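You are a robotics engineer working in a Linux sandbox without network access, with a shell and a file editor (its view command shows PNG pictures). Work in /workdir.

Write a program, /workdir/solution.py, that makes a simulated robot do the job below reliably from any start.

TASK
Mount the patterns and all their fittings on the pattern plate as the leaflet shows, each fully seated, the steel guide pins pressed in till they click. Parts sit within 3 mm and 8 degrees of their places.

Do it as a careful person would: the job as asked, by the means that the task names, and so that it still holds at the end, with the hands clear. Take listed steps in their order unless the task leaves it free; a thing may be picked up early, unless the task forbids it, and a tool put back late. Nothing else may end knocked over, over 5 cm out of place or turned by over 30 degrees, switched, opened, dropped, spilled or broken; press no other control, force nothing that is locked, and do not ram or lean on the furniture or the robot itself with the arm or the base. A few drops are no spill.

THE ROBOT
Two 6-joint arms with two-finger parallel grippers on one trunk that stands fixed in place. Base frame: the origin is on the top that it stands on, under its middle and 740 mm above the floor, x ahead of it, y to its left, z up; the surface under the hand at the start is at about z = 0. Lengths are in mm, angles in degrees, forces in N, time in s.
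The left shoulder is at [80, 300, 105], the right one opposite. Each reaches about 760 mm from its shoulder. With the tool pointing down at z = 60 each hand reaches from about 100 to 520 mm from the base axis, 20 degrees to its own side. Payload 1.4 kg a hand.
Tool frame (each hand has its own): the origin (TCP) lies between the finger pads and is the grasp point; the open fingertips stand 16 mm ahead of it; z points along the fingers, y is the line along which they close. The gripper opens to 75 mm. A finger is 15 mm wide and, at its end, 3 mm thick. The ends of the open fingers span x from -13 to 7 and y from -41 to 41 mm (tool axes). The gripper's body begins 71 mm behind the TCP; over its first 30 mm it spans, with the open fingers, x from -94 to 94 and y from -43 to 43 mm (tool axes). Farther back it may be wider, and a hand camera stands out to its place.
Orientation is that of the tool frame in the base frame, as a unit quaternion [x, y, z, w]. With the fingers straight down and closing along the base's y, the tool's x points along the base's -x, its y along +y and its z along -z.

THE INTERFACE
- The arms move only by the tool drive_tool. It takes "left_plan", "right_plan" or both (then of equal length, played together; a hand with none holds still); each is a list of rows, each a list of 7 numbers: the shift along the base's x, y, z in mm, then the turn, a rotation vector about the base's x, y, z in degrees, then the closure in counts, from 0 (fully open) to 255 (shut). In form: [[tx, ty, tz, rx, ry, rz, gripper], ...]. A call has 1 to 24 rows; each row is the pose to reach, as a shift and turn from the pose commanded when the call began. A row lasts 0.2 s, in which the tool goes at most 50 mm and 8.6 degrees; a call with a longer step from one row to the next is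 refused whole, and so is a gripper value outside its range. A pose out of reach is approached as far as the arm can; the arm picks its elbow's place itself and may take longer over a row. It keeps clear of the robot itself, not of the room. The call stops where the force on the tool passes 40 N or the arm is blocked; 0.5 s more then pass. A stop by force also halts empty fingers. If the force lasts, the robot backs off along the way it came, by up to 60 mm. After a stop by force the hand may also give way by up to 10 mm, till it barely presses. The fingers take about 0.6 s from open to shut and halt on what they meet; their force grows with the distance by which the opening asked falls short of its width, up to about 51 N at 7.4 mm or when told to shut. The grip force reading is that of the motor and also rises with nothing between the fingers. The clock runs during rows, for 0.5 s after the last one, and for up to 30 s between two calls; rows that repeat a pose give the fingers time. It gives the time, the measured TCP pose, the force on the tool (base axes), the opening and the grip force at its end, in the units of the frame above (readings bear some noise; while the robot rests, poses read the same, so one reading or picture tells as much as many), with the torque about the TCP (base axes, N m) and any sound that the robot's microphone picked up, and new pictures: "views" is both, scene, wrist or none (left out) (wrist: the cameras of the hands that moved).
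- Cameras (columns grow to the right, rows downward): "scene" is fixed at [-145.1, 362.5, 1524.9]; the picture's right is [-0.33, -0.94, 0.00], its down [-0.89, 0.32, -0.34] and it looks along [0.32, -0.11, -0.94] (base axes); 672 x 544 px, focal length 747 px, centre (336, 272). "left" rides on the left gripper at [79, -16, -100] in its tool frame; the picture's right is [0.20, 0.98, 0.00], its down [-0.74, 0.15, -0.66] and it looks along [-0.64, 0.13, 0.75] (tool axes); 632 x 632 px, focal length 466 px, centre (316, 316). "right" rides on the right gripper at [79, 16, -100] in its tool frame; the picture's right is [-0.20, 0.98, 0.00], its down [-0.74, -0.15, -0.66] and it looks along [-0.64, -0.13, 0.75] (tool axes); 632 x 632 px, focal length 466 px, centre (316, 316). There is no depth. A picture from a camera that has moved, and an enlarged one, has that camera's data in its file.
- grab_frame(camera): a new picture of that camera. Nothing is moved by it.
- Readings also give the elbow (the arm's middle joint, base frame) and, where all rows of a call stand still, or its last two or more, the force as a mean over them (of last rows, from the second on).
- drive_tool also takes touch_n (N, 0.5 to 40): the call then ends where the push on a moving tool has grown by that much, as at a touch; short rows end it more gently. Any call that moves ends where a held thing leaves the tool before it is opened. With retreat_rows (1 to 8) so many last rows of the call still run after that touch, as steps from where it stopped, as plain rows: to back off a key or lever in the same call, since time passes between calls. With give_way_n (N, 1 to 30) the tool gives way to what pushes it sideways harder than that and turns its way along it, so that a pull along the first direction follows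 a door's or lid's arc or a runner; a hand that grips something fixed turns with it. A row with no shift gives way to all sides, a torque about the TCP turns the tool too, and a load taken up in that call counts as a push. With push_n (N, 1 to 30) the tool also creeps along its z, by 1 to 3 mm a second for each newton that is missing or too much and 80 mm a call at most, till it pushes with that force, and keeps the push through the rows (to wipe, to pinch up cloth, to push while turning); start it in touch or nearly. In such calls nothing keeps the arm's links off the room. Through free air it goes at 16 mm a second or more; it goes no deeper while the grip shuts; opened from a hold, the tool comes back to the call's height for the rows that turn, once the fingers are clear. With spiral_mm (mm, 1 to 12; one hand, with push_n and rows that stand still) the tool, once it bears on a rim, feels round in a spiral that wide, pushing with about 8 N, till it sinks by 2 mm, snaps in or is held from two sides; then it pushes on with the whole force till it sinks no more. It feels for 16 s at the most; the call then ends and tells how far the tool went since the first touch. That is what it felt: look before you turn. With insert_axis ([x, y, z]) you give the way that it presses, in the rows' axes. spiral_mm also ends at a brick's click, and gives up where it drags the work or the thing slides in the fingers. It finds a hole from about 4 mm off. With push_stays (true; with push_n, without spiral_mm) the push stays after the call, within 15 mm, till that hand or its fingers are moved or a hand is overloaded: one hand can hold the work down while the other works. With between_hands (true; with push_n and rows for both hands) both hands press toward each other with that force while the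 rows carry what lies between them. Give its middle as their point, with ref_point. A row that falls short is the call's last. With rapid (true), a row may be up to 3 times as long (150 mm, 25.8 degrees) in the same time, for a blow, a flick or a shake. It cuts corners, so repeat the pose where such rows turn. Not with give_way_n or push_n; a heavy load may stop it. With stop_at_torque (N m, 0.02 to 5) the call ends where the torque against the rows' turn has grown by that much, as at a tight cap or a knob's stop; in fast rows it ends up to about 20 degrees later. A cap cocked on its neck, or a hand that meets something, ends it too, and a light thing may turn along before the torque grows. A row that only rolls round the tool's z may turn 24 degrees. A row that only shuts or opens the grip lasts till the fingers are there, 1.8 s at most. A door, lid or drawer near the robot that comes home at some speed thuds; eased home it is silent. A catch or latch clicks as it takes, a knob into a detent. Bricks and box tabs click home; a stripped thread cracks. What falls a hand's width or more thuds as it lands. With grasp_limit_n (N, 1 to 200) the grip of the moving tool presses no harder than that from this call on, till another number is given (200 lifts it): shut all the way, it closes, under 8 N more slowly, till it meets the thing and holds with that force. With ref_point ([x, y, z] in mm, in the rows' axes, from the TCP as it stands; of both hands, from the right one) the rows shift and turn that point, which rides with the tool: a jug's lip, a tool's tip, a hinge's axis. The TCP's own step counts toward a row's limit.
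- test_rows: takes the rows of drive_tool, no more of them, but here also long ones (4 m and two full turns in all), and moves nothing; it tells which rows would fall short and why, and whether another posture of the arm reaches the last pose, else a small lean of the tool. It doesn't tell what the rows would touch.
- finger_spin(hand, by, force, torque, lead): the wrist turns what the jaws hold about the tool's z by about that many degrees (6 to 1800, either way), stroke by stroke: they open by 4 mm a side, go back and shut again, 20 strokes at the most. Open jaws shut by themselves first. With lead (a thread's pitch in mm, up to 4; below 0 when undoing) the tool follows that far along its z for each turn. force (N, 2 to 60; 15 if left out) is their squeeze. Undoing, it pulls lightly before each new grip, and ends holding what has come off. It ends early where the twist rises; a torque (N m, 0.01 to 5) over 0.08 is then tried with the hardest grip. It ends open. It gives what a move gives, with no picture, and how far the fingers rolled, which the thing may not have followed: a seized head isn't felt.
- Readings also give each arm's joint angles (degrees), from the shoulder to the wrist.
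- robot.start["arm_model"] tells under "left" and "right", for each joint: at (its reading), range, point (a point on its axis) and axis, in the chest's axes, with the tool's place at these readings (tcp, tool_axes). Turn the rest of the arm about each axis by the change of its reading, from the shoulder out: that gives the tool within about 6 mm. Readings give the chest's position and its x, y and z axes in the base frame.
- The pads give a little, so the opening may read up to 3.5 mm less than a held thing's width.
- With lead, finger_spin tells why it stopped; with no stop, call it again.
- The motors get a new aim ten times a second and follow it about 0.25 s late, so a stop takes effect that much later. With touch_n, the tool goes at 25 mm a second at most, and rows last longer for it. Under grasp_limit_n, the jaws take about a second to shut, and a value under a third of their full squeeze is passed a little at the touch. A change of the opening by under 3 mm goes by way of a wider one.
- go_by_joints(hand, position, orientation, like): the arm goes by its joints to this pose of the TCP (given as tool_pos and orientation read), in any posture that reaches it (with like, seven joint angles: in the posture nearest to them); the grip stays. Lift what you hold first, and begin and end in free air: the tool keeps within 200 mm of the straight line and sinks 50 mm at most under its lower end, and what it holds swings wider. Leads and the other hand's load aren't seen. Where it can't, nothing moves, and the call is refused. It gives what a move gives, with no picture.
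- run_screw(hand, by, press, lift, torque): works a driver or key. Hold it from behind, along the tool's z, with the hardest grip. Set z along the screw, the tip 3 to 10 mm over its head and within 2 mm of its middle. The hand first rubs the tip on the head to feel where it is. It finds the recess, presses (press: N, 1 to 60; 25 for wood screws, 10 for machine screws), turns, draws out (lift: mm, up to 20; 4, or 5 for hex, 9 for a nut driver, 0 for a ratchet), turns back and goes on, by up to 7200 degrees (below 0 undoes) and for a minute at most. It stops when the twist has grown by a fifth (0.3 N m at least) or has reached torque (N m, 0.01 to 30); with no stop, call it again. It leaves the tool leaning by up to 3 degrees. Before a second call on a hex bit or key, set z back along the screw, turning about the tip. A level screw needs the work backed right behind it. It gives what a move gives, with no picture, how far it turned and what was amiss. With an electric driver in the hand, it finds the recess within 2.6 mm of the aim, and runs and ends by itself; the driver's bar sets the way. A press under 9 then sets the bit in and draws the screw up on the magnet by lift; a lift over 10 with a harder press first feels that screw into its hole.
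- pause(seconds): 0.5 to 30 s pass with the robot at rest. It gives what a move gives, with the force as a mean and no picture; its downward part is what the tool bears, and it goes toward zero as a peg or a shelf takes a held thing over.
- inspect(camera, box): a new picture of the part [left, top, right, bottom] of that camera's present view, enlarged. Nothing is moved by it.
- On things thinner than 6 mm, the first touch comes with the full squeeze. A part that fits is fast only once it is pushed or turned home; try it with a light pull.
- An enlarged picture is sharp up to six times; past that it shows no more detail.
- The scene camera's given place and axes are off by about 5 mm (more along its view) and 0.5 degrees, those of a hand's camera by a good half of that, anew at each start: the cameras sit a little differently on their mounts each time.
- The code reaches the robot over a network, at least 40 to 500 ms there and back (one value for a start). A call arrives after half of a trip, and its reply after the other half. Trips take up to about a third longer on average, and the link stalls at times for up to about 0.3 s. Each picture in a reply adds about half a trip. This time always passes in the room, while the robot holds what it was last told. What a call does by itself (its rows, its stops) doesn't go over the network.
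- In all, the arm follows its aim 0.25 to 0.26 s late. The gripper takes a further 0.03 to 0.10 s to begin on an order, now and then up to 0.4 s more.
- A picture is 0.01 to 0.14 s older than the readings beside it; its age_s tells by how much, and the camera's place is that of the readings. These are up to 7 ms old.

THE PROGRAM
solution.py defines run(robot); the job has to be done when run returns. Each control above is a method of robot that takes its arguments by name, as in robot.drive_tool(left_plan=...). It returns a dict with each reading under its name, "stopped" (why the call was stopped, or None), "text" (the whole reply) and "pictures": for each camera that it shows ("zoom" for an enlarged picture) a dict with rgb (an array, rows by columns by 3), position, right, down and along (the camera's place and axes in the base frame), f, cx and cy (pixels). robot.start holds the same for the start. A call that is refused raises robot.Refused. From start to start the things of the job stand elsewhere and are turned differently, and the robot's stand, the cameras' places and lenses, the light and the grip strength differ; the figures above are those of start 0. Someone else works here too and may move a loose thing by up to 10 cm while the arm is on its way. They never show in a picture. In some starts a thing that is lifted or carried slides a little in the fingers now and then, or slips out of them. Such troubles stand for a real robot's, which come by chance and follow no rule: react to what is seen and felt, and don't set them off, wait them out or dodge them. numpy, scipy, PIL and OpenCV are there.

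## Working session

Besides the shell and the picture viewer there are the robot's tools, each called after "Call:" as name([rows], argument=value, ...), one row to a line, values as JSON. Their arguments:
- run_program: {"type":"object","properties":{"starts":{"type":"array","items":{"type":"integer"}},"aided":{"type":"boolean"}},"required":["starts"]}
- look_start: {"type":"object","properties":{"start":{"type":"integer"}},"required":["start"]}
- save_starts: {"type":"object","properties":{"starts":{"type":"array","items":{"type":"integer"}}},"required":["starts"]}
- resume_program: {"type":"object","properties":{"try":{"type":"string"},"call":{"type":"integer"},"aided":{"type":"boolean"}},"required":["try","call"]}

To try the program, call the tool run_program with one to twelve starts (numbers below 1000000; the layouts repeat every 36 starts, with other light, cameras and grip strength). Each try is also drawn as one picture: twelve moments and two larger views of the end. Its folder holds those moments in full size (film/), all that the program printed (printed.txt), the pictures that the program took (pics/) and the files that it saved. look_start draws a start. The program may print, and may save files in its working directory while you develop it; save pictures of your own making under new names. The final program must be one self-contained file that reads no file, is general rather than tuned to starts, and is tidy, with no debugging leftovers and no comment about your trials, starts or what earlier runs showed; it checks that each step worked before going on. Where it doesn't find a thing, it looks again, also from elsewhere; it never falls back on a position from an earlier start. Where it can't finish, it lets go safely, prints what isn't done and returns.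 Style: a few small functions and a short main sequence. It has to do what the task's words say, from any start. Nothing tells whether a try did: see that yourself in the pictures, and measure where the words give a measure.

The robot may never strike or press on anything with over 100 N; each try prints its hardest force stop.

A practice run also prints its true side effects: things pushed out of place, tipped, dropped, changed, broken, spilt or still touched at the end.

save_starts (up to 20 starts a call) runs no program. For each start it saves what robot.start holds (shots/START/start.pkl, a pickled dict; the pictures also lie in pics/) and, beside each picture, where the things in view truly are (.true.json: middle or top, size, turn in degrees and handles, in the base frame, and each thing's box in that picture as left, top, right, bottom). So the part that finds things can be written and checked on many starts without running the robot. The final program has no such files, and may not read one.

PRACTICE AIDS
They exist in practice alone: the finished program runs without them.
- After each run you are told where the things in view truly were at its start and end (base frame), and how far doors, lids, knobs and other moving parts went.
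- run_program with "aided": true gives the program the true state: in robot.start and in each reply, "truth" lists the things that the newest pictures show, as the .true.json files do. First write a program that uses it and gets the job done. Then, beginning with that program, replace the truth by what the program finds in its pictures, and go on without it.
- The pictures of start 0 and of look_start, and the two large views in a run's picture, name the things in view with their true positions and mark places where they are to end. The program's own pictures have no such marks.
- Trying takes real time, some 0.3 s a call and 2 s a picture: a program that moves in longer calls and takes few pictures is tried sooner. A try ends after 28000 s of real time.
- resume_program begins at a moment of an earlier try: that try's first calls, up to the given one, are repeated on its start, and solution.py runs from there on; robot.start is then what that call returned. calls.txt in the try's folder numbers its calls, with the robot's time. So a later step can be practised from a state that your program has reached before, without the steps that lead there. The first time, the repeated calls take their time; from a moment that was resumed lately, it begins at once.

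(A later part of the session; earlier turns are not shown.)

Call:
run_program(starts=[13,20,24,25,26,27,28,29])

```text
start 13: the program crashed; ended at 392 s after 154 calls; force stops 0; side effects: none; picture: runs/043_start13/film.png
truly, at the start (base frame, mm): flange pattern middle [196.0, 578.0, 17.0], turned 1.0 degrees; wheel pattern middle [292.0, 486.0, 16.0], turned 180.0 degrees; bearing pattern middle [324.0, 629.0, 25.0], turned -52.0 degrees; lever pattern middle [470.0, 498.0, 16.0], turned -106.0 degrees; sprue base middle [584.0, 25.0, 13.0], turned -140.0 degrees; runner bar middle [619.0, 681.0, 12.0], turned -165.0 degrees; runner bar middle [445.0, 675.0, 12.0], turned -84.0 degrees; gate block middle [194.0, 116.0, 9.0], turned -119.0 degrees; gate block middle [214.0, -142.0, 9.0], turned -175.0 degrees; gate block middle [494.0, 106.0, 9.0], turned -133.0 degrees; gate block middle [134.0, -252.0, 9.0], turned 53.0 degrees; core print middle [233.0, -50.0, 16.0], turned 83.0 degrees; core print middle [457.0, -260.0, 16.0], turned -44.0 degrees; core print middle [586.0, -228.0, 16.0], turned 30.0 degrees; riser pin middle [577.0, -99.0, 31.0], turned -141.0 degrees; riser pin middle [408.0, -267.0, 31.0], turned -173.0 degrees
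truly, at the end (base frame, mm): wheel pattern middle [292.0, 486.0, 16.0], turned 180.0 degrees; bearing pattern middle [324.0, 629.0, 25.0], turned -52.0 degrees; lever pattern middle [470.0, 498.0, 16.0], turned -106.0 degrees; sprue base middle [584.0, 25.0, 13.0], turned -140.0 degrees; runner bar middle [619.0, 681.0, 12.0], turned -165.0 degrees; runner bar middle [445.0, 675.0, 12.0], turned -84.0 degrees; gate block middle [194.0, 116.0, 9.0], turned -119.0 degrees; gate block middle [214.0, -142.0, 9.0], turned -175.0 degrees; gate block middle [494.0, 106.0, 9.0], turned -133.0 degrees; gate block middle [134.0, -252.0, 9.0], turned 53.0 degrees; core print middle [233.0, -50.0, 16.0], turned 83.0 degrees; core print middle [457.0, -260.0, 16.0], turned -44.0 degrees; core print middle [586.0, -228.0, 16.0], turned 30.0 degrees; riser pin middle [577.0, -99.0, 31.0], turned -141.0 degrees; riser pin middle [408.0, -267.0, 31.0], turned -173.0 degrees; sprue pin middle [449.0, -18.0, 41.0], turned 162.0 degrees
Traceback (most recent call last):
  File "solution.py", line 2131, in run
    b, k0 = begin(robot)
            ~~~~~^^^^^^^
  File "solution.py", line 2103, in begin
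    b = Bench(robot); survey(b); print('survey', robot.n, round(time.process_time()), b.missing(), [(t.kind, round(float(t.score), 2)) for t in b.loose() if t.score < .7])
                      ~~~~~~^^^
  File "solution.py", line 1404, in survey
    search(bench, kind, views=views)
    ~~~~~~^^^^^^^^^^^^^^^^^^^^^^^^^^
  File "solution.py", line 1368, in search
    examine(bench, min(bench.arms, key=lambda a: a.strain(spot)), spot)
    ~~~~~~~^^^^^^^^^^^^^^^^^^^^^^^^^^^^^^^^^^^^^^^^^^^^^^^^^^^^^^^^^^^^
  File "solution.py", line 1344, in examine
    known = fit(view, [bench.plate] + bench.parts(), (4, 4, 3, 1, 1, 1), 16, pose(spot), bench.things)
  File "solution.py", line 2113, in fit
    found = _fit(view, things, sigma, reach, axes, others)
  File "solution.py", line 483, in fit
    rows = np.vstack([edge_pulls(view, replace(t, pose=move @ t.pose), m, reach, axes) for t, m in zip(things, masks)])
                      ~~~~~~~~~~^^^^^^^^^^^^^^^^^^^^^^^^^^^^^^^^^^^^^^^^^^^^^^^^^^^^^^
  File "solution.py", line 451, in edge_pulls
    sight = read(visible, uv)
  File "solution.py", line 375, in read
    return cv2.remap(image, flat_uv, None, smooth).reshape(uv.shape[:-1] + image.shape[2:])
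           ~~~~~~~~~^^^^^^^^^^^^^^^^^^^^^^^^^^^^^^
cv2.error: OpenCV(4.12.0) /io/opencv/modules/imgproc/src/imgwarp.cpp:1713: error: (-215:Assertion failed) dst.cols < SHRT_MAX && dst.rows < SHRT_MAX && src.cols < SHRT_MAX && src.rows < SHRT_MAX in function 'remap'

start 20: the program ran to its end; ended at 4891 s after 3019 calls; force stops 0; side effects: none; picture: runs/043_start20/film.png
truly, at the start (base frame, mm): flange pattern middle [166.0, 450.0, 17.0], turned -51.0 degrees; wheel pattern middle [438.0, 293.0, 16.0], turned -155.0 degrees; bearing pattern middle [-34.0, 212.0, 25.0], turned 15.0 degrees; lever pattern middle [470.0, 502.0, 16.0], turned 92.0 degrees; sprue base middle [560.0, -136.0, 13.0], turned 1.0 degrees; runner bar middle [29.0, 499.0, 12.0], turned 28.0 degrees; runner bar middle [370.0, 582.0, 12.0], turned -55.0 degrees; gate block middle [445.0, -72.0, 9.0], turned -135.0 degrees; gate block middle [363.0, -437.0, 9.0], turned 50.0 degrees; gate block middle [227.0, -167.0, 9.0], turned -92.0 degrees; core print middle [339.0, -369.0, 16.0], turned 7.0 degrees; core print middle [38.0, 94.0, 16.0], turned -103.0 degrees; core print middle [242.0, -123.0, 16.0], turned 24.0 degrees; riser pin middle [462.0, -13.0, 31.0], turned -143.0 degrees; riser pin middle [-19.0, -259.0, 31.0], turned -153.0 degrees; sprue pin middle [369.0, -153.0, 41.0], turned -94.0 degrees
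truly, at the end (base frame, mm): flange pattern middle [312.0, 197.0, 31.0], turned -89.0 degrees; bearing pattern middle [195.0, 197.0, 39.0], turned 90.0 degrees; lever pattern middle [191.0, 19.0, 30.0], turned -90.0 degrees; sprue base middle [250.0, 119.0, 27.0], turned 47.0 degrees; runner bar middle [250.0, 25.0, 26.0], turned -90.0 degrees; runner bar middle [249.0, 214.0, 26.0], turned 90.0 degrees; gate block middle [272.0, 198.0, 23.0], turned -90.0 degrees; gate block middle [227.0, 197.0, 23.0], turned 90.0 degrees; core print middle [192.0, 42.0, 50.0], turned 80.0 degrees; core print middle [312.0, 198.0, 53.0], turned -25.0 degrees; riser pin middle [-19.0, -259.0, 31.0], turned -153.0 degrees; sprue pin middle [250.0, 119.0, 69.0], turned -13.0 degrees; guide pin middle [166.0, 283.0, 54.0], turned -80.0 degrees
survey 142 39 Counter() [('riser pin', 0.64), ('guide pin', 0.61)]
FAILURE 333 flange pattern it slipped out of the fingers
FAILURE 1138 riser pin no hand can take it
FAILURE 1237 riser pin it is nowhere to be seen
FAILURE 1317 riser pin it is nowhere to be seen
FAILURE 1521 riser pin no hand can take it
FAILURE 1712 riser pin no hand can take it
FAILURE 1839 riser pin it is nowhere to be seen
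FAILURE 2070 riser pin no hand can take it
FAILURE 2330 riser pin no hand can take it
A riser pin could not be mounted: no hand can take it; it is nowhere to be seen.
FAILURE 2665 riser pin it is nowhere to be seen
FAILURE 2749 riser pin it is nowhere to be seen
FAILURE 2828 riser pin it is nowhere to be seen
FAILURE 2907 riser pin it is nowhere to be seen
FAILURE 2987 riser pin it is nowhere to be seen
A riser pin could not be mounted: it is nowhere to be seen.
DONE {'riser pin': 1} cpu 272

start 24: the program ran to its end; ended at 2091 s after 955 calls; force stops 0; side effects: none; picture: runs/043_start24/film.png
truly, at the start (base frame, mm): flange pattern middle [139.0, 466.0, 17.0], turned -168.0 degrees; bearing pattern middle [354.0, 481.0, 25.0], turned -111.0 degrees; lever pattern middle [518.0, 379.0, 16.0], turned 120.0 degrees; runner bar middle [186.0, 643.0, 12.0], turned -108.0 degrees; runner bar middle [536.0, 631.0, 12.0], turned 28.0 degrees; gate block middle [549.0, 130.0, 9.0], turned 27.0 degrees; gate block middle [212.0, -107.0, 9.0], turned -120.0 degrees; gate block middle [490.0, -7.0, 9.0], turned 27.0 degrees; gate block middle [341.0, -296.0, 9.0], turned 76.0 degrees; core print middle [200.0, 164.0, 16.0], turned -144.0 degrees; core print middle [229.0, -302.0, 16.0], turned -105.0 degrees; riser pin middle [172.0, -52.0, 31.0], turned -63.0 degrees; riser pin middle [137.0, -181.0, 31.0], turned 33.0 degrees; sprue pin middle [239.0, -11.0, 41.0], turned -73.0 degrees; guide pin middle [450.0, -266.0, 32.0], turned -44.0 degrees; pattern plate middle [350.0, 220.0, 17.0], turned -90.0 degrees
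truly, at the end (base frame, mm): flange pattern middle [412.0, 299.0, 31.0], turned -89.0 degrees; bearing pattern middle [295.0, 298.0, 39.0], turned 90.0 degrees; lever pattern middle [292.0, 120.0, 30.0], turned -90.0 degrees; sprue base middle [350.0, 220.0, 27.0], turned -21.0 degrees; runner bar middle [349.0, 314.0, 26.0], turned 90.0 degrees; runner bar middle [350.0, 126.0, 26.0], turned -90.0 degrees; gate block middle [327.0, 299.0, 23.0], turned 90.0 degrees; gate block middle [372.0, 298.0, 23.0], turned 90.0 degrees; core print middle [413.0, 299.0, 53.0], turned -25.0 degrees; core print middle [292.0, 142.0, 50.0], turned 93.0 degrees; riser pin middle [349.0, 367.0, 57.0], turned 80.0 degrees; sprue pin middle [350.0, 220.0, 69.0], turned -68.0 degrees; guide pin middle [267.0, 383.0, 54.0], turned -43.0 degrees
survey 100 50 Counter() []
FAILURE 845 guide pin the hand can't reach there
DONE {} cpu 136

start 25: the program ran to its end; ended at 1727 s after 837 calls; force stops 0; side effects: none; picture: runs/043_start25/film.png
truly, at the start (base frame, mm): flange pattern middle [327.0, 435.0, 17.0], turned 17.0 degrees; wheel pattern middle [267.0, 595.0, 16.0], turned 136.0 degrees; bearing pattern middle [608.0, 402.0, 25.0], turned 84.0 degrees; lever pattern middle [513.0, 448.0, 16.0], turned -33.0 degrees; sprue base middle [567.0, -192.0, 13.0], turned 50.0 degrees; runner bar middle [278.0, 514.0, 12.0], turned -4.0 degrees; runner bar middle [418.0, 620.0, 12.0], turned -123.0 degrees; gate block middle [434.0, -163.0, 9.0], turned 48.0 degrees; gate block middle [259.0, -116.0, 9.0], turned -150.0 degrees; gate block middle [413.0, -107.0, 9.0], turned -40.0 degrees; gate block middle [367.0, -421.0, 9.0], turned 53.0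 degrees; core print middle [132.0, -67.0, 16.0], turned 50.0 degrees; core print middle [454.0, -407.0, 16.0], turned -14.0 degrees; core print middle [660.0, -196.0, 16.0], turned 133.0 degrees; riser pin middle [285.0, -376.0, 31.0], turned -123.0 degrees; riser pin middle [147.0, -11.0, 31.0], turned -3.0 degrees
truly, at the end (base frame, mm): flange pattern middle [412.0, 198.0, 31.0], turned 91.0 degrees; wheel pattern middle [414.0, 42.0, 30.0], turned 59.0 degrees; bearing pattern middle [295.0, 198.0, 39.0], turned 90.0 degrees; lever pattern middle [291.0, 19.0, 30.0], turned -90.0 degrees; sprue base middle [349.0, 120.0, 27.0], turned 121.0 degrees; runner bar middle [349.0, 26.0, 26.0], turned -90.0 degrees; runner bar middle [350.0, 215.0, 26.0], turned 89.0 degrees; gate block middle [327.0, 42.0, 23.0], turned 90.0 degrees; gate block middle [372.0, 198.0, 23.0], turned -90.0 degrees; gate block middle [327.0, 197.0, 23.0], turned 90.0 degrees; gate block middle [372.0, 41.0, 23.0], turned 90.0 degrees; core print middle [413.0, 199.0, 53.0], turned 6.0 degrees; core print middle [291.0, 42.0, 50.0], turned 43.0 degrees; core print middle [414.0, 42.0, 50.0], turned 175.0 degrees; riser pin middle [350.0, 268.0, 57.0], turned 24.0 degrees; riser pin middle [349.0, -27.0, 57.0], turned 58.0 degrees
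survey 103 54 Counter() []
DONE {} cpu 148

start 26: the program ran to its end; ended at 1822 s after 1025 calls; force stops 0; side effects: none; picture: runs/043_start26/film.png
truly, at the start (base frame, mm): flange pattern middle [76.0, 445.0, 17.0], turned 133.0 degrees; wheel pattern middle [301.0, 469.0, 16.0], turned -83.0 degrees; bearing pattern middle [587.0, 499.0, 25.0], turned -168.0 degrees; lever pattern middle [388.0, 650.0, 16.0], turned 167.0 degrees; sprue base middle [546.0, -275.0, 13.0], turned 57.0 degrees; runner bar middle [192.0, 568.0, 12.0], turned 98.0 degrees; runner bar middle [549.0, 650.0, 12.0], turned -122.0 degrees; gate block middle [333.0, -308.0, 9.0], turned 140.0 degrees; gate block middle [413.0, -277.0, 9.0], turned -123.0 degrees; gate block middle [496.0, 237.0, 9.0], turned 33.0 degrees; gate block middle [505.0, -59.0, 9.0], turned 76.0 degrees; core print middle [189.0, -189.0, 16.0], turned -153.0 degrees; core print middle [346.0, -54.0, 16.0], turned -73.0 degrees; core print middle [89.0, -160.0, 16.0], turned 94.0 degrees; riser pin middle [286.0, -277.0, 14.0], turned -8.0 degrees; riser pin middle [198.0, 53.0, 31.0], turned -48.0 degrees
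truly, at the end (base frame, mm): flange pattern middle [412.0, 298.0, 31.0], turned -90.0 degrees; wheel pattern middle [414.0, 142.0, 30.0], turned 51.0 degrees; bearing pattern middle [295.0, 297.0, 39.0], turned -90.0 degrees; lever pattern middle [291.0, 119.0, 30.0], turned -90.0 degrees; sprue base middle [349.0, 220.0, 27.0], turned 86.0 degrees; runner bar middle [350.0, 126.0, 26.0], turned -90.0 degrees; runner bar middle [350.0, 314.0, 26.0], turned 90.0 degrees; gate block middle [373.0, 141.0, 23.0], turned -90.0 degrees; gate block middle [327.0, 142.0, 23.0], turned -90.0 degrees; gate block middle [327.0, 297.0, 23.0], turned 90.0 degrees; gate block middle [372.0, 297.0, 23.0], turned -91.0 degrees; core print middle [413.0, 142.0, 50.0], turned -96.0 degrees; core print middle [412.0, 298.0, 53.0], turned -32.0 degrees; core print middle [291.0, 142.0, 50.0], turned 168.0 degrees; riser pin middle [351.0, 368.0, 57.0], turned 49.0 degrees; riser pin middle [350.0, 72.0, 57.0], turned -31.0 degrees
survey 105 48 Counter() []
FAILURE 719 core print the hand can't reach there
DONE {} cpu 144

start 27: the program crashed; ended at 297 s after 130 calls; force stops 0; side effects: none; picture: runs/043_start27/film.png
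truly, at the start (base frame, mm): flange pattern middle [268.0, 647.0, 17.0], turned -99.0 degrees; wheel pattern middle [400.0, 820.0, 16.0], turned 49.0 degrees; bearing pattern middle [525.0, 512.0, 25.0], turned 85.0 degrees; lever pattern middle [364.0, 605.0, 16.0], turned 104.0 degrees; sprue base middle [491.0, -239.0, 13.0], turned 171.0 degrees; runner bar middle [145.0, 505.0, 12.0], turned -119.0 degrees; runner bar middle [519.0, 660.0, 12.0], turned -28.0 degrees; gate block middle [205.0, 159.0, 9.0], turned -110.0 degrees; gate block middle [537.0, -58.0, 9.0], turned 70.0 degrees; gate block middle [295.0, 70.0, 9.0], turned -101.0 degrees; gate block middle [607.0, -7.0, 9.0], turned -98.0 degrees; core print middle [556.0, 234.0, 16.0], turned 107.0 degrees; core print middle [91.0, -18.0, 16.0], turned -2.0 degrees; core print middle [133.0, 159.0, 16.0], turned -3.0 degrees; riser pin middle [501.0, 85.0, 31.0], turned 101.0 degrees; riser pin middle [346.0, 79.0, 31.0], turned 38.0 degrees
truly, at the end (base frame, mm): flange pattern middle [268.0, 647.0, 17.0], turned -99.0 degrees; wheel pattern middle [400.0, 820.0, 16.0], turned 49.0 degrees; bearing pattern middle [525.0, 512.0, 25.0], turned 85.0 degrees; lever pattern middle [364.0, 605.0, 16.0], turned 104.0 degrees; sprue base middle [491.0, -239.0, 13.0], turned 171.0 degrees; runner bar middle [145.0, 505.0, 12.0], turned -119.0 degrees; runner bar middle [519.0, 660.0, 12.0], turned -28.0 degrees; gate block middle [205.0, 159.0, 9.0], turned -110.0 degrees; gate block middle [537.0, -58.0, 9.0], turned 70.0 degrees; gate block middle [295.0, 70.0, 9.0], turned -101.0 degrees; gate block middle [607.0, -7.0, 9.0], turned -98.0 degrees; core print middle [556.0, 234.0, 16.0], turned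 107.0 degrees; core print middle [91.0, -18.0, 16.0], turned -2.0 degrees; core print middle [133.0, 159.0, 16.0], turned -3.0 degrees; riser pin middle [501.0, 85.0, 31.0], turned 101.0 degrees; riser pin middle [346.0, 79.0, 31.0], turned 38.0 degrees
Traceback (most recent call last):
  File "solution.py", line 2131, in run
    b, k0 = begin(robot)
            ~~~~~^^^^^^^
  File "solution.py", line 2103, in begin
    b = Bench(robot); survey(b); print('survey', robot.n, round(time.process_time()), b.missing(), [(t.kind, round(float(t.score), 2)) for t in b.loose() if t.score < .7])
                      ~~~~~~^^^
  File "solution.py", line 1404, in survey
    search(bench, kind, views=views)
    ~~~~~~^^^^^^^^^^^^^^^^^^^^^^^^^^
  File "solution.py", line 1368, in search
    examine(bench, min(bench.arms, key=lambda a: a.strain(spot)), spot)
    ~~~~~~~^^^^^^^^^^^^^^^^^^^^^^^^^^^^^^^^^^^^^^^^^^^^^^^^^^^^^^^^^^^^
  File "solution.py", line 1344, in examine
    known = fit(view, [bench.plate] + bench.parts(), (4, 4, 3, 1, 1, 1), 16, pose(spot), bench.things)
  File "solution.py", line 2113, in fit
    found = _fit(view, things, sigma, reach, axes, others)
  File "solution.py", line 483, in fit
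    rows = np.vstack([edge_pulls(view, replace(t, pose=move @ t.pose), m, reach, axes) for t, m in zip(things, masks)])
                      ~~~~~~~~~~^^^^^^^^^^^^^^^^^^^^^^^^^^^^^^^^^^^^^^^^^^^^^^^^^^^^^^
  File "solution.py", line 451, in edge_pulls
    sight = read(visible, uv)
  File "solution.py", line 375, in read
    return cv2.remap(image, flat_uv, None, smooth).reshape(uv.shape[:-1] + image.shape[2:])
           ~~~~~~~~~^^^^^^^^^^^^^^^^^^^^^^^^^^^^^^
cv2.error: OpenCV(4.12.0) /io/opencv/modules/imgproc/src/imgwarp.cpp:1713: error: (-215:Assertion failed) dst.cols < SHRT_MAX && dst.rows < SHRT_MAX && src.cols < SHRT_MAX && src.rows < SHRT_MAX in function 'remap'

start 28: the program ran to its end; ended at 1759 s after 994 calls; force stops 0; side effects: none; picture: runs/043_start28/film.png
truly, at the start (base frame, mm): flange pattern middle [334.0, 566.0, 17.0], turned -14.0 degrees; wheel pattern middle [301.0, 356.0, 16.0], turned -53.0 degrees; bearing pattern middle [493.0, 560.0, 25.0], turned 109.0 degrees; lever pattern middle [408.0, 454.0, 16.0], turned 177.0 degrees; sprue base middle [440.0, -167.0, 13.0], turned 98.0 degrees; runner bar middle [47.0, 491.0, 12.0], turned 16.0 degrees; runner bar middle [459.0, 327.0, 12.0], turned -148.0 degrees; gate block middle [89.0, -162.0, 9.0], turned -147.0 degrees; gate block middle [142.0, 2.0, 9.0], turned -14.0 degrees; gate block middle [270.0, -478.0, 9.0], turned 104.0 degrees; core print middle [519.0, -313.0, 16.0], turned -122.0 degrees; core print middle [110.0, -457.0, 16.0], turned 47.0 degrees; core print middle [509.0, -49.0, 16.0], turned -177.0 degrees; riser pin middle [424.0, -265.0, 14.0], turned -81.0 degrees; riser pin middle [288.0, -177.0, 31.0], turned 53.0 degrees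; sprue pin middle [630.0, -139.0, 41.0], turned -90.0 degrees
truly, at the end (base frame, mm): flange pattern middle [362.0, 147.0, 31.0], turned -89.0 degrees; wheel pattern middle [364.0, -8.0, 30.0], turned -118.0 degrees; bearing pattern middle [245.0, 148.0, 39.0], turned 90.0 degrees; lever pattern middle [242.0, -31.0, 30.0], turned -91.0 degrees; sprue base middle [300.0, 70.0, 27.0], turned 172.0 degrees; runner bar middle [300.0, 164.0, 26.0], turned 90.0 degrees; runner bar middle [299.0, -24.0, 26.0], turned -90.0 degrees; gate block middle [277.0, 147.0, 23.0], turned 90.0 degrees; gate block middle [323.0, 147.0, 23.0], turned 91.0 degrees; core print middle [362.0, 147.0, 53.0], turned -134.0 degrees; riser pin middle [300.0, 217.0, 57.0], turned -179.0 degrees; riser pin middle [299.0, -77.0, 57.0], turned 66.0 degrees; sprue pin middle [300.0, 70.0, 69.0], turned -36.0 degrees; guide pin middle [217.0, 233.0, 54.0], turned -64.0 degrees; peg block middle [251.0, -330.0, 10.0], turned -83.0 degrees
survey 102 36 Counter() []
FAILURE 300 bearing pattern it is not where it was
DONE {} cpu 145

start 29: the program ran to its end; ended at 2376 s after 1129 calls; force stops 0; side effects: none; picture: runs/043_start29/film.png
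truly, at the start (base frame, mm): flange pattern middle [126.0, 455.0, 17.0], turned 76.0 degrees; wheel pattern middle [393.0, 837.0, 16.0], turned 72.0 degrees; bearing pattern middle [364.0, 592.0, 25.0], turned 26.0 degrees; lever pattern middle [481.0, 708.0, 16.0], turned 49.0 degrees; sprue base middle [663.0, 18.0, 13.0], turned 131.0 degrees; runner bar middle [223.0, 591.0, 12.0], turned 38.0 degrees; runner bar middle [540.0, 556.0, 12.0], turned 89.0 degrees; gate block middle [273.0, 62.0, 9.0], turned 48.0 degrees; gate block middle [506.0, 24.0, 9.0], turned 87.0 degrees; gate block middle [528.0, 232.0, 9.0], turned -94.0 degrees; gate block middle [511.0, 181.0, 9.0], turned 65.0 degrees; core print middle [173.0, 81.0, 16.0], turned -37.0 degrees; core print middle [176.0, -40.0, 16.0], turned 11.0 degrees; core print middle [524.0, -108.0, 16.0], turned 82.0 degrees; riser pin middle [230.0, -217.0, 14.0], turned -66.0 degrees; riser pin middle [327.0, -181.0, 31.0], turned -136.0 degrees
truly, at the end (base frame, mm): flange pattern middle [412.0, 397.0, 31.0], turned -90.0 degrees; wheel pattern middle [414.0, 242.0, 30.0], turned 1.0 degrees; bearing pattern middle [295.0, 397.0, 39.0], turned 90.0 degrees; lever pattern middle [291.0, 219.0, 30.0], turned -89.0 degrees; sprue base middle [350.0, 320.0, 27.0], turned 139.0 degrees; runner bar middle [349.0, 414.0, 26.0], turned 90.0 degrees; runner bar middle [349.0, 226.0, 26.0], turned -90.0 degrees; gate block middle [327.0, 242.0, 23.0], turned 89.0 degrees; gate block middle [372.0, 242.0, 23.0], turned 91.0 degrees; gate block middle [327.0, 397.0, 23.0], turned -90.0 degrees; gate block middle [371.0, 397.0, 23.0], turned 90.0 degrees; core print middle [411.0, 397.0, 53.0], turned 34.0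 degrees; core print middle [291.0, 242.0, 50.0], turned -79.0 degrees; core print middle [414.0, 242.0, 50.0], turned 99.0 degrees; riser pin middle [349.0, 467.0, 57.0], turned 140.0 degrees; riser pin middle [349.0, 172.0, 57.0], turned -110.0 degrees
survey 98 53 Counter() []
FAILURE 105 runner bar it is not where it was
DONE {} cpu 175
```

```bash
cd /workdir && cat src/c_vision.py
```

```text
# ------------------------------------------------------------------ vision


def tint(rgb, colour):
    """How strongly pixels show a colour: about 0 for the table, 1 or more for a part."""
    r, g, b = np.moveaxis(np.log(rgb + 8), -1, 0)
    if colour == "red":
        return (r - g - 0.3) / 0.6
    if colour == "yellow":
        return (g - b - 0.3) / 0.7
    if colour == "blue":
        return (b - r + 0.1) / 0.5
    if colour == "green":
        return (g - r + 0.1) / 0.7
    if colour == "black":
        return -r
    if colour == "wood":
        return 2 * r - b
    return g + (b - r)


class View:
    """A picture with the true pose of its camera."""

    def __init__(self, picture, camera):
        self.rgb = cv2.GaussianBlur(picture["rgb"].astype(np.float32), (0, 0), 0.7)
        self.focal, self.centre = picture["f"], np.array([picture["cx"], picture["cy"]]) - 0.5
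        self.camera = camera
        self.open = np.ones(self.rgb.shape[:2], np.uint8)

    def local(self, points):
        return (points - self.camera[:3, 3]) @ self.camera[:3, :3]

    def pixels(self, local):
        return self.centre + self.focal * local[..., :2] / np.maximum(local[..., 2:], 5)

    def project(self, points):
        return self.pixels(self.local(points))

    def ground(self, uv, z):
        """Where the rays of these pixels meet the level z."""
        rays = np.insert((np.asarray(uv) - self.centre) / self.focal, 2, 1, -1) @ self.camera[:3, :3].T
        return self.camera[:3, 3] + rays * (z - self.camera[Z, 3]) / np.minimum(rays[..., 2:], -1e-3)

    def paint(self, image, solids, value, margin=0):
        for solid in solids:
            local = self.local(solid.reshape(-1, 3))
            ahead, behind = local[local[:, Z] > 20], local[local[:, Z] <= 20, None]
            if len(ahead):
                cut = ahead + (behind - ahead) * (20 - ahead[:, Z:]) / (behind - ahead)[..., Z:]
                uv = self.pixels(np.vstack([ahead, *cut])).clip(-8000, 8000)
                corners = np.round(uv[hull(uv)] * 4).astype(np.int32)
                cv2.fillConvexPoly(image, corners, value, shift=2)
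                if margin:
                    cv2.polylines(image, [corners], True, value, 2 * margin, shift=2)
        return image


def read(image, uv, smooth=cv2.INTER_NEAREST):
    """The image's values at these pixels; 0 beyond its edge."""
    flat_uv = uv.reshape(-1, uv.shape[-2], 2).astype(np.float32)
    return cv2.remap(image, flat_uv, None, smooth).reshape(uv.shape[:-1] + image.shape[2:])


@dataclass
class Edges:
    points: np.ndarray  # in the thing's own frame
    outward: np.ndarray  # in the picture
    coloured: np.ndarray  # whether the thing's colour ends there


def part_edges(view, thing):
    """A thing's silhouette and its bore, without the rims of tops that are seen so flat that they mirror."""
    shape, eye = thing.shape, (inv(thing.pose) @ view.camera)[:3, 3]
    curves = shape.solids + ([circle(shape.hole[0], 0, shape.hole[2], shape.hole[1] - 0.5)] if shape.hole else [])
    pixels = [view.project(apply(thing.pose, curve)) for curve in curves]
    orders = [hull(uv) for uv in pixels]
    polygons = [uv[order] for uv, order in zip(pixels, orders)]
    rows = []
    for k, polygon in enumerate(polygons):
        side, share = along(polygon, np.clip(np.ptp(polygon, axis=0).max() / 30, 1.5, 4))
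        solid = k < len(shape.solids)
        free = np.ones(len(side), bool)
        for j in range(len(shape.solids) * solid):
            free &= (j == k) | (outside(polygons[j], between(polygon, side, share)) > 1)
        coloured = solid and shape.colour != "steel" and (k == 0 or shape.hole is not None or shape.symmetry > 0)
        points = between(curves[k][orders[k]], side, share)
        steepness = (eye - points)[:, Z] / norm(eye - points, axis=1)
        free &= (abs(steepness - 0.22) > 0.22) | (points[:, Z] < curves[k][:, Z].max() - 1.6)
        rows.append(np.c_[points, normals(polygon)[side], np.full(len(side), coloured)][free])
    rows = np.vstack(rows)
    rows = rows[apply(thing.pose, rows[:, :3])[:, Z] > thing.floor]
    return Edges(rows[:, :3], rows[:, 3:5], rows[:, 5] > 0)


def plate_edges(view, plate):
    """The recess and the rim of the plate's top."""
    points, outward = np.vstack([RECESS_EDGE, PLATE_RIM[::2]]), np.vstack([RECESS_OUTWARD, PLATE_OUTWARD[::2]])
    tangent = view.project(apply(plate.pose, points + outward @ rot(Z, 90))) - view.project(apply(plate.pose, points))
    tangent /= norm(tangent, axis=1, keepdims=True) + 1e-9
    return Edges(points, np.c_[tangent[:, Y], -tangent[:, X]], np.arange(len(points)) < len(RECESS_EDGE))


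def edge_offsets(view, uv, edges, colour, reach):
    """How far outward the picture's edge lies from each pixel, and whether there is one."""
    steps = np.arange(-reach - 3, reach + 3.1, 0.5)
    profile = read(view.rgb, uv[:, None] + edges.outward[:, None] * steps[:, None], cv2.INTER_LINEAR)
    light = (profile + 30) ** 2.3
    slope = 43 * norm(np.gradient(light, axis=1), axis=2) / light.mean((1, 2))[:, None]
    shade = tint(profile, colour)
    ends = np.clip((np.roll(shade, 5, 1) - np.roll(shade, -5, 1)) / 0.4, 0, 1)
    peak = (slope >= np.roll(slope, 1, 1)) & (slope >= np.roll(slope, -1, 1)) & (abs(steps) <= reach)
    worth = peak * np.minimum(slope, 4) * np.where(edges.coloured[:, None], ends, 1)
    best = (worth * np.exp(-(steps / reach) ** 2)).argmax(1).clip(1, len(steps) - 2)
    before, at, after = (slope[np.arange(len(uv)), best + k] for k in (-1, 0, 1))
    offset = steps[best] + 0.5 * np.clip((before - after) / (2 * (before - 2 * at + after) - 1e-6), -1, 1)
    return offset, worth[np.arange(len(uv)), best] > 1


def unhidden(view, thing, others):
    """A map of where a thing's outline is hidden (0), has its own colour behind it (1), or stands out (2)."""
    others, mask = [t for t in others if t is not thing], 2 * view.open
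    view.paint(mask, [solid for t in others if t.shape.colour == thing.shape.colour for solid in t.solids], 1)
    points = np.vstack([view.camera[:3, 3], np.maximum(thing.corners, (-np.inf, -np.inf, thing.floor))])
    for other in others:
        local = np.insert(apply(inv(other.pose), points), 3, 1, 1)
        view.paint(mask, [solid for solid, faces in zip(other.solids, other.shape.faces) if (local @ faces.T).min(0).max() < -2], 0)
    return cv2.erode(mask * view.open, np.ones((5, 5)), borderValue=0)


def edge_pulls(view, thing, visible, reach, axes):
    """For each visible point of a thing's outline: how a move of the thing shifts it, and where the edge lies."""
    edges = (plate_edges if thing.kind == "plate" else part_edges)(view, thing)
    points = apply(thing.pose, edges.points)
    if not len(points):
        return np.zeros((0, 10))
    uv, local = view.project(points), view.local(points)
    sight = read(visible, uv)
    edges.coloured &= sight == 2
    offset, found = edge_offsets(view, uv, edges, "blue" if thing.kind == "plate" else thing.shape.colour, reach)
    counted = edges.coloured | (thing.shape.colour == "steel")
    pull = np.c_[edges.outward, -(edges.outward * local[:, :2]).sum(1) / local[:, Z]] * view.focal / local[:, 2:]
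    pull = pull @ view.camera[:3, :3].T @ axes[:3, :3]
    rows = np.c_[pull, np.radians(np.cross(apply(inv(axes), points), pull)), offset, found & (counted | (reach < 6)),
                 counted, np.maximum(1, 0.5 * view.focal / local[:, Z])]
    return rows[(sight > 0) & (local[:, Z] > 30)]


@dataclass
class Fit:
    move: np.ndarray
    count: int  # points of the outline that lie on an edge in the picture
    misses: int  # points that should do so, but don't
    spread: np.ndarray  # covariance of shift and turn

    @property
    def share(self):
        return self.count / max(self.count + self.misses, 1)


def fit(view, things, sigma, reach, axes=None, others=()):
    """The move that puts the outlines of some things, together, onto the edges in the picture.

    sigma tells how far they may be off, as shift and turn in the frame `axes`.
    """
    axes = pose(things[0].middle) if axes is None else axes
    masks = [unhidden(view, thing, others) for thing in things]
    prior, moved, move = np.diag(1 / np.square(sigma, dtype=float)), np.zeros(6), np.eye(4)
    for reach in [*np.geomspace(reach, 2, 2 + int(np.log2(reach))), 2]:
        rows = np.vstack([edge_pulls(view, replace(t, pose=move @ t.pose), m, reach, axes) for t, m in zip(things, masks)])
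        if len(rows) < 8:
            return Fit(np.eye(4), 0, 0, inv(prior))
        J, (offset, found, counted, tolerance) = rows[:, :6], rows[:, 6:].T
        step = np.zeros(6)
        for scale in np.maximum(reach / np.array([1, 2, 3, 4, 4]), 0.6):
            weight = found / (1 + ((offset - J @ step) / scale) ** 2) ** 2 / (2 * scale) ** 2
            information = J.T @ (J * weight[:, None]) + prior
            step = np.linalg.solve(information, J.T @ (weight * offset) - prior @ moved)
        moved += step
        move = axes @ twist(moved) @ inv(axes)
    on_edge = found * (abs(offset - J @ step) < tolerance)
    return Fit(move, int(on_edge @ counted), int((1 - on_edge) @ counted), inv(information))


def best_fit(view, thing, starts, sigma, reach, axes=None, others=()):
    """The best of the fits of a thing that begin with one of some moves; of like ones the first."""
    others, fits = [t for t in others if t is not thing], []
    for start in starts:
        found = fit(view, [replace(thing, pose=start @ thing.pose)], sigma, reach, axes, others)
        fits.append(replace(found, move=found.move @ start))
    return fits[np.argmax([f.share * min(f.count / 40, 1) - 0.03 * (k > 0) for k, f in enumerate(fits)])]


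def sight_shifts(view, thing, nearer, higher=()):
    """Shifts that bring a thing nearer to the camera, and others that raise it across the line of sight."""
    ray = view.camera[:3, 3] - thing.middle
    ray /= norm(ray)
    return pose(np.vstack([np.outer(nearer, ray), np.outer(higher, (0, 0, 1) - ray[Z] * ray)]))


def contrast(view, image, poses, inner, outer):
    """For each pose, by how much the image is higher at the inner points than at the outer ones."""
    scores = []
    for chunk in np.array_split(poses, 1 + len(poses) // 2000):
        within, beyond = (view.project(apply(chunk, points)) for points in (inner, outer))
        steps = (read(image, within) - read(image, beyond)).clip(-0.6, 0.6)
        scores.append((steps * read(view.open, within) * read(view.open, beyond)).mean(1))
    return np.concatenate(scores)


def recess_match(view, poses):
    blue = cv2.GaussianBlur(tint(view.rgb, "blue").clip(0, 1), (0, 0), 2)
    return contrast(view, blue, poses, *((RECESS_EDGE + RECESS_OUTWARD * d)[::4] for d in (-5, 6)))


def leaflet_match(view, poses):
    slope = pose(R=rot(Y, -60.8))
    edge, outward = rectangle_edge(150, 0, 300, 420, 0, 30)
    return contrast(view, tint(view.rgb, "white"), poses, *(apply(slope, edge + outward * d) for d in (-9, 9)))


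def grid(*ranges):
    """All combinations of values from the ranges, each given as first, last and step."""
    return np.stack(np.meshgrid(*[np.arange(a, b + step / 2, step) for a, b, step in ranges]), -1).reshape(-1, len(ranges))


def best_place(view, kind, match, guesses):
    """The thing at the best of some guesses (x, y, turn), refined."""
    for finer in (np.zeros((1, 3)), grid((-14, 14, 2), (-14, 14, 2), (-4, 4, 1))):
        guesses = guesses + finer
        poses = pose(np.insert(guesses[:, :2], 2, 0, 1), rot(Z, guesses[:, 2]))
        scores = match(view, poses)
        guesses = guesses[[scores.argmax()]]
    return Thing(kind, poses[scores.argmax()], score=scores.max())


def find_plate(view):
    """The plate's rough pose, sought round the blue in the picture."""
    places = np.insert(grid((150, 620, 8), (-600, 600, 8)), 2, PLATE_TOP, 1)
    blue = read(tint(view.rgb, "blue") * view.open, view.project(places))
    places = places[np.argsort(-blue)[:500], :2]
    return best_place(view, "plate", recess_match, np.array([(x, y, yaw) for x, y in places for yaw in range(0, 360, 5)]))


def find_leaflet(view):
    return best_place(view, "leaflet", leaflet_match, grid((450, 750, 12), (-600, 600, 12), (-24, 24, 4)))


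def find_table(view):
    """How far the wooden top reaches: lowest and highest x and y."""
    xs, ys = np.arange(-400, 1300, 10), np.arange(-1400, 1400, 10)
    uv = view.project(np.stack(np.broadcast_arrays(xs[:, None], ys, 0), -1))
    chroma = np.diff(np.log(read(view.rgb, uv) + 8), axis=2)
    near = chroma[(xs > 0) & (xs < 500)][:, abs(ys) < 400].reshape(-1, 2)
    wood = norm(chroma - np.median(near[near.sum(1) < -0.25], 0), axis=2) < 0.11
    wood = cv2.morphologyEx(wood.astype(np.uint8), cv2.MORPH_OPEN, np.ones((3, 3)))
    spans = [values[wood.sum(axis) > 18] for values, axis in ((xs, 1), (ys, 0))]
    return np.array([max(np.split(span, 1 + np.flatnonzero(np.diff(span) > 250)), key=len)[[0, -1]] for span in spans]).T
```

```bash
cd /workdir && cat src/g_find.py
```

```text
# ------------------------------------------------------- finding the parts

BEARINGS = RING[::2, :2]
RESTING = (12, 12, 2, 1.5, 1.5, 12)  # how far a guess at a resting thing may be off
TUMBLED = (5, 5, 5, 8, 8, 8)  # one at a thing that may lie anyhow
STILL = (1, 1, 0.5, 0.3, 0.3, 0.3)  # and a pose that is only being checked


def cleaned(mask, size):
    return cv2.morphologyEx(mask.astype(np.uint8), cv2.MORPH_OPEN, np.ones((size, size)))


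def colour_masks(view):
    """Masks of what stands out from the table, each with the colours that a part there may have."""
    r, g, b = np.moveaxis(np.log(view.rgb + 8), -1, 0)
    red, gold = r - g, g - b
    table = ((view.open > 0) & (abs(red + gold - 0.5) < 0.3) & (abs(red - gold) < 0.2))[::4, ::4]
    red0, gold0, light0 = (np.median(np.append(a[::4, ::4][table], usual)) for a, usual in ((red, 0.22), (gold, 0.22), (r, 5)))
    grey = (red + gold < (red0 + gold0) / 2) & (red + gold > -0.5) & (red > -0.3)
    masks = [(red - red0 > 0.25, ["red"]), ((gold - gold0 > 0.25) & (abs(red - red0) < 0.3), ["yellow"]),
             ((red < -0.3) & (gold > 0), ["green"]), ((red + gold < -0.5) & (gold < 0), ["blue"]),
             (grey, ["black", "steel"]), (grey & (r < light0 - 0.5), ["black"])]
    return [(cleaned(mask & view.open, 3), colours) for mask, colours in masks]


def patches(view):
    """The outline of each patch that the view shows whole, with the colours that a part there may have."""
    inner = cv2.erode(view.open, np.ones((5, 5)), borderValue=0)
    for mask, colours in colour_masks(view):
        for contour in cv2.findContours(mask, cv2.RETR_EXTERNAL, cv2.CHAIN_APPROX_NONE)[0]:
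            outline = contour[:, 0].astype(float)
            if len(outline) > 12 and read(inner, outline).mean() > 0.85:
                yield outline, colours


def covered(view, things):
    return view.paint(np.zeros_like(view.open), [solid for thing in things for solid in thing.solids], 1, 4)


def match_outline(view, outline, points, stance, level, turns):
    """The resting pose in which the points cover the outline best, and by how many mm they miss it."""
    reach = (outline @ BEARINGS.T).max(0) + 0.5
    anchor = apply(stance, points).mean(0)
    uv = np.tile(outline.mean(0), (len(turns), 1))
    for _ in range(3):
        places = view.ground(uv, level + anchor[Z])
        poses = pose(places, rot(Z, turns)) @ pose(-anchor) @ stance
        miss = reach - (view.project(apply(poses, points)) @ BEARINGS.T).max(1)
        uv += 2 * miss @ BEARINGS / len(BEARINGS)
    miss = np.sqrt((miss ** 2).mean(1)) * view.local(places)[:, Z] / view.focal
    return poses[miss.argmin()], miss.min()


def guesses(bench, view, outline, kinds):
    """Things that would look like the outline, the likeliest first."""
    found = []
    for kind in kinds:
        shape = SHAPES[kind]
        for lying, stance in enumerate(shape.stances):
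            turns = np.arange(0, 360 if lying else shape.symmetry or 1, 6)
            cap = shape.corners[shape.corners[:, Z] > 2 * shape.centre[Z] - 1]
            for points in [shape.corners] + [cap] * (shape.colour in ("steel", "black") and not lying):
                for level in (0, PLATE_TOP):
                    sunk = shape.peg * (level > 0 and not lying)
                    T, miss = match_outline(view, outline, points, stance, level - sunk, turns)
                    thing = Thing(kind, T, level if sunk else -10)
                    if miss < (9 if lying and shape.colour == "steel" else 5) and bench.level(thing.middle) == level:
                        found.append((miss, thing))
    return [thing for _, thing in sorted(found, key=lambda entry: entry[0])[:3]]


def showing(view, thing, others):
    """How much of a thing a view shows."""
    if view.local(thing.middle)[Z] < 60:
        return 0
    uv = view.project(thing.corners)
    return read(view.open, uv).mean() > 0.4 and (read(unhidden(view, thing, others), uv) == 2).mean()


def confirm(thing, views, others=(), reach=10, sigma=RESTING):
    """Move a thing, in the ways it may be far off, to where the nearest views show it, and score how well they agree."""
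    nearest = sorted(views, key=lambda view: norm(view.local(thing.middle)))
    fits = [fit(view, [thing], sigma, reach, others=others) for view in islice((v for v in nearest if showing(v, thing, others) > 0.7), 4)]
    thing.score = sum(found.share for found in fits) / (len(fits) + 0.25)
    fits = [found for found in fits if found.share > 0.5]
    if fits and sigma is not STILL:
        axes, free, step = pose(thing.middle), np.greater(sigma, 3), np.zeros(6)
        weights = np.array([inv(found.spread + np.eye(6))[free][:, free] for found in fits])
        moves = np.array([untwist(inv(axes) @ found.move @ axes)[free] for found in fits])
        step[free] = np.linalg.solve(weights.sum(0), np.einsum("nij,nj->i", weights, moves))
        thing.pose = axes @ twist(step) @ inv(axes) @ thing.pose
    return thing


def overlap(a, b):
    """Whether the centre of one thing lies within the other."""
    return any(outside(t.corners[hull(t.corners[:, :2])], other.middle[None])[0] < 2 for t, other in ((a, b), (b, a)))


def identify(bench, views):
    """Add the parts that the views show and that are not yet known."""
    found, parts = [], bench.parts()
    for view in views:
        known = parts + [t for t in found if t.score > 0.7]
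        taken = covered(view, known + [bench.leaflet])
        for outline, colours in patches(view):
            if read(taken, outline).mean() < 0.6:
                options = guesses(bench, view, outline, [kind for kind in WANTED if SHAPES[kind].colour in colours])
                found += [confirm(thing, views, known) for thing in options]
    for thing in sorted(found, key=lambda t: -t.score):
        if thing.score > (0.58 if thing.kind in bench.missing() else 0.68) and not any(overlap(thing, t) for t in parts):
            parts.append(thing)
            bench.things.append(thing)
            if len(views) < 20: print("    new", thing.kind, thing.middle, round(thing.score, 2), round(thing.pose[Z, Z], 1))  #DBG


def observe(bench, view, wanted=None):
    """Bring the loose parts up to date with a close view."""
    for thing in bench.loose():
        if thing is not view.arm.held and norm(view.local(thing.middle)) < 350 and showing(view, thing, bench.things) > 0.7:
            others, shifts = [t for t in bench.things if t is not thing], sight_shifts(view, thing, (0, 0), (5, -5))
            tries = [confirm(replace(thing, pose=shift @ thing.pose), [view], others, reach) for shift, reach in zip(shifts, (16, 7, 12, 12))]
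            best = np.argmax([seen.score for seen in tries] - np.array([0, 0, 0.1, 0.1]))
            seen = tries[best]
            if seen.score > (0.3 if thing.shape.colour == "steel" else 0.4):
                thing.pose = inv(shifts[best]) @ seen.pose
            elif thing is wanted or sum(t.kind == thing.kind for t in bench.things) > WANTED[thing.kind]:
                print("    gone", thing.kind, thing.middle, round(seen.score, 2))  #DBG
                bench.forget(thing, thing.middle)
    identify(bench, [view])


def traces(bench, view):
    """Masks of a view: the patches of edges that nothing known explains, and the bare table or plate."""
    (front, right), (back, left) = bench.table + [[20], [-20]]
    plain = view.paint(np.zeros_like(view.open), [np.array(block((front, back), (right, left), 0), float)], 1)
    view.paint(plain, [solid for thing in bench.things if thing is not bench.plate for solid in thing.solids] + SOLES, 0, 6)
    view.paint(plain, bench.leaflet.solids + MAST + [apply(bench.plate.pose, LETTERING)], 0, 12)
    for edge, depth in ((RECESS_EDGE, PLATE_TOP - RECESS_FLOOR), (PLATE_RIM, PLATE_TOP)):
        for ends in view.project(apply(bench.plate.pose, edge[:, None] - [(0, 0, 0), (0, 0, depth)])).clip(-999, 1999):
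            cv2.line(plain, *ends.astype(int), 0, 13)
    plain &= cv2.erode(view.open, np.ones((9, 9)))
    light = cv2.GaussianBlur(np.log(view.rgb + 30), (0, 0), 1.2)
    sharp = cleaned(plain & (norm(np.dstack(np.gradient(light, axis=(0, 1))), axis=2) > 0.035), 2)
    joined, fresh = cv2.morphologyEx(sharp, cv2.MORPH_CLOSE, np.ones((21, 21))), np.zeros_like(plain)
    for contour in cv2.findContours(joined, cv2.RETR_EXTERNAL, cv2.CHAIN_APPROX_SIMPLE)[0]:
        middle, size, _ = cv2.minAreaRect(contour)
        if (min(size) - 4) * view.local(view.ground(middle, 10))[Z] / view.focal > 11:
            cv2.fillConvexPoly(fresh, cv2.convexHull(contour), 1)
    return cv2.erode(fresh, np.ones((3, 3))), plain > (joined | fresh)


def stray_spots(bench, views, places):
    """The middles of the spaces round the places that several views show filled by something unknown, the surest first."""
    points = places[:, None] + grid((-10, 10, 10), (-10, 10, 10), (-12, 44, 8))
    votes = sum(read(np.subtract(*traces(bench, view), dtype=np.float32), view.project(points))
                * (view.local(points)[..., Z] > 60) for view in views) + np.zeros(points.shape[:2])
    free = Room(MAST + FEET + [solid for thing in bench.things for solid in thing.solids]).clear(points[:, :, None], 2, 0)
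    points, votes, spots = points[free & (votes >= 2)], votes[free & (votes >= 2)], []
    while len(votes):
        near = norm((points - points[votes.argmax()])[:, :2], axis=1) < 60
        spots.append((votes[near].sum(), np.average(points[near], 0, (votes[near] / votes.max()) ** 4)))
        points, votes = points[~near], votes[~near]
    print("    spots", [(int(n), p.round().tolist()) for n, p in sorted(spots, key=lambda entry: -entry[0])[:5]])  #DBG
    return [spot for support, spot in sorted(spots, key=lambda entry: -entry[0]) if support > 15]


def tumbled_poses(views, masks, shape, spot):
    """The poses in which a part best fills the unexplained patches round a spot without sticking out of them."""
    points, clues = shape.corners[::1 + len(shape.corners) // 70] - shape.centre, []
    for view, (fresh, bare) in zip(views, masks):
        scale, uv = view.local(spot)[Z] / view.focal, np.argwhere(fresh)[:, ::-1]
        uv = uv[norm(uv - view.project(spot), axis=1) * scale < norm(points, axis=1).max() + 15]
        depth = cv2.distanceTransform(bare.astype(np.uint8), cv2.DIST_L2, 3)
        clues.append((view, scale, (uv @ BEARINGS.T).max(0, initial=-1e4), depth * scale))

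    def misfit(poses):
        corners = apply(poses, points)
        total = (-corners[..., Z].min(1)).clip(0)
        for view, scale, reach, depth in clues:
            uv = view.project(corners)
            total += ((reach - (uv @ BEARINGS.T).max(1)) * scale).clip(0, 8).mean(1) + 3 * read(depth, uv).clip(0, 8).mean(1)
        return total

    poses = pose(spot, twist(RANDOM.normal(0, 50, (1500, 6)) * (1, 1, 1, 1, 1, 0))[:, :3, :3] @ rot(Z, RANDOM.uniform(0, 360, 1500)))
    poses = poses[np.argsort(misfit(poses))]
    for count, size in zip(np.geomspace(250, 6, 30).astype(int), np.geomspace(1, 0.08, 30)):
        steps = twist(RANDOM.normal(0, size, (count, 1500 // count, 6)) * (7, 7, 7, 15, 15, 15))
        steps[:, 0] = np.eye(4)
        tries = poses[:count, None] @ steps
        costs = misfit(tries.reshape(-1, 4, 4)).reshape(count, -1)
        poses = tries[np.arange(count), costs.argmin(1)][np.argsort(costs.min(1))]
    return poses @ pose(-shape.centre)


def make_out(bench, views, spot):
    """The missing part that the views show best at a spot, however it lies."""
    masks = [traces(bench, view) for view in views]
    floor = max(bench.level(spot + 20 * way) or 0 for way in RING[::9]) - 1.5
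    found = [Thing(kind, T, floor) for kind in bench.missing() for T in tumbled_poses(views, masks, SHAPES[kind], spot)]
    for thing, (reach, sigma) in product(found, ((10, TUMBLED), (6, TUMBLED), (4, STILL))):
        confirm(thing, views, bench.things, reach, sigma)
    print("FALLEN", bench.robot.n, spot, [(t.kind[:5], t.middle.round().tolist(), t.pose[:3, Z].round(2).tolist(), round(float(t.score), 2)) for t in sorted(found, key=lambda t: -t.score)[:3]])  #DBG
    best = max(found, key=lambda thing: thing.score)
    if best.kind == "gate block":  # it looks the same on each of its long sides
        rolls = best.pose @ pose(best.shape.centre, rot(Y, [0, 90, 180, 270])) @ pose(-best.shape.centre)
        best.pose = rolls[rolls[:, Z, Z].argmax()]
    return best


def examine(bench, arm, spot):
    """Look at a spot from all round, and add the part that is there."""
    missing, views = bench.missing(), sweep(bench, arm, spot[None], 6, limit=6)
    for view in views:
        known = fit(view, [bench.plate] + bench.parts(), (4, 4, 3, 1, 1, 1), 16, pose(spot), bench.things)
        print("    examine", spot.round(), untwist(inv(pose(spot)) @ known.move @ pose(spot)), known.count, known.misses)  #DBG
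        view.camera = inv(known.move) @ view.camera if known.share > 0.5 and known.count > 40 else view.camera
    identify(bench, views)
    if bench.missing() == missing:
        for spot in stray_spots(bench, views, spot * (1, 1, 0) + grid((-30, 30, 30), (-30, 30, 30), (20, 20, 1)))[:1]:
            thing = make_out(bench, views, spot)
            bench.things += [thing] * int(thing.score > 0.4)


def search(bench, kind, near=None, views=()):
    """Look for a part that is missing: round the place where it was, or else all over the table."""
    views, examined = list(views), []
    for radius, arm in product((np.inf, np.inf) if near is None else (50, 140, 260), sorted(bench.arms, key=lambda a: a.strain(near))):
        places = territory(bench, arm)
        places = places if near is None else places[norm(places - near, axis=1) < radius]
        if len(places) and kind in bench.missing():
            bench.unseen = UNSEEN
            more = sweep(bench, arm, places, 3, views, 8)
            identify(bench, more)
            views += more
            for spot in stray_spots(bench, views, places)[:3] if kind in bench.missing() else ():
                if kind in bench.missing() and all(norm(spot - other) > 40 for other in examined):
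                    examined.append(spot)
                    examine(bench, min(bench.arms, key=lambda a: a.strain(spot)), spot)
            bench.unseen = []


def locate_plate(bench):
    """Find the plate with the fixed camera, swinging the arms aside where they hide it."""
    plates = [find_plate(bench.overview(bench.robot.start))]
    for swings in ((70, 35, 0), (0,), (105, 50), (35, 0)):
        for arm in bench.arms:
            bench.choose_rest(arm, swings)
            bench.park(arm)
        plates.append(find_plate(bench.overview()))
        if max(plate.score for plate in plates) > 0.22:
            break
    for arm in bench.arms:
        bench.choose_rest(arm, (70, 35, 0))
    return max(plates, key=lambda plate: plate.score)


def survey(bench):
    """Learn where the arms truly are, and where everything stands."""
    for arm in bench.arms:
        arm.follow(arm.q + (TUCKED - arm.q) * (0, 0.5, 0.5, 0.5, 0, 0))
    bench.plate = plate = locate_plate(bench)
    leaflet, views = inv(plate.pose) @ bench.leaflet.pose, []
    for arm in bench.arms:
        views += calibrate(bench, arm)
        bench.leaflet.pose = plate.pose @ leaflet
        views += sweep(bench, arm, territory(bench, arm), 3, [view for view in views if view.arm is arm])
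    for view in views:
        view.camera = view.arm.camera(view.q)
    bench.mounted = [plate] + [Thing("bush", plate.pose @ flat(x, y, PLATE_TOP), PLATE_TOP) for x, y in BUSHES]
    bench.things = bench.mounted + find_rack(bench, views)
    identify(bench, views[::-1])
    bench.unseen = []
    for kind in bench.missing():
        search(bench, kind, views=views)


def find_rack(bench, views):
    """The rack, as the brightest patch of wood in a map put together from the views."""
    places = np.stack(np.broadcast_arrays(np.arange(-150, 900, 4)[:, None], np.arange(-950, 950, 4), RACK_TOP), -1)
    total, count = np.zeros((2, *places.shape[:2]))
    for view in views:
        r, g, b = np.moveaxis(np.log(view.rgb + 8), -1, 0)
        wood = (view.open > 0) & (r - b > 0.2) & (r - g < 0.4) & (g - b < 0.7)
        if wood.any():
            uv, local = view.project(places), view.local(places)
            weight = read(wood.astype(np.uint8), uv) * (local[..., Z] > 60) / norm(local, axis=2) ** 2
            total += weight * (read(g, uv) - np.percentile(g[wood], 35) > 0.25)
            count += weight
    bright = cleaned(total > 0.6 * count + 1e-7, 7)
    options = []
    for contour in cv2.findContours(bright, cv2.RETR_EXTERNAL, cv2.CHAIN_APPROX_NONE)[0]:
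        (x, y), size, turn = cv2.minAreaRect(places[contour[:, 0, 1], contour[:, 0, 0], :2].astype(np.float32))
        options.append((norm(np.sort(size) - (122, 253)), flat(x, y, 0, turn + 90 * (size[0] < size[1]))))
    return [Thing("rack", T, score=miss) for miss, T in sorted(options, key=lambda option: option[0])[:1] if miss < 80]
```

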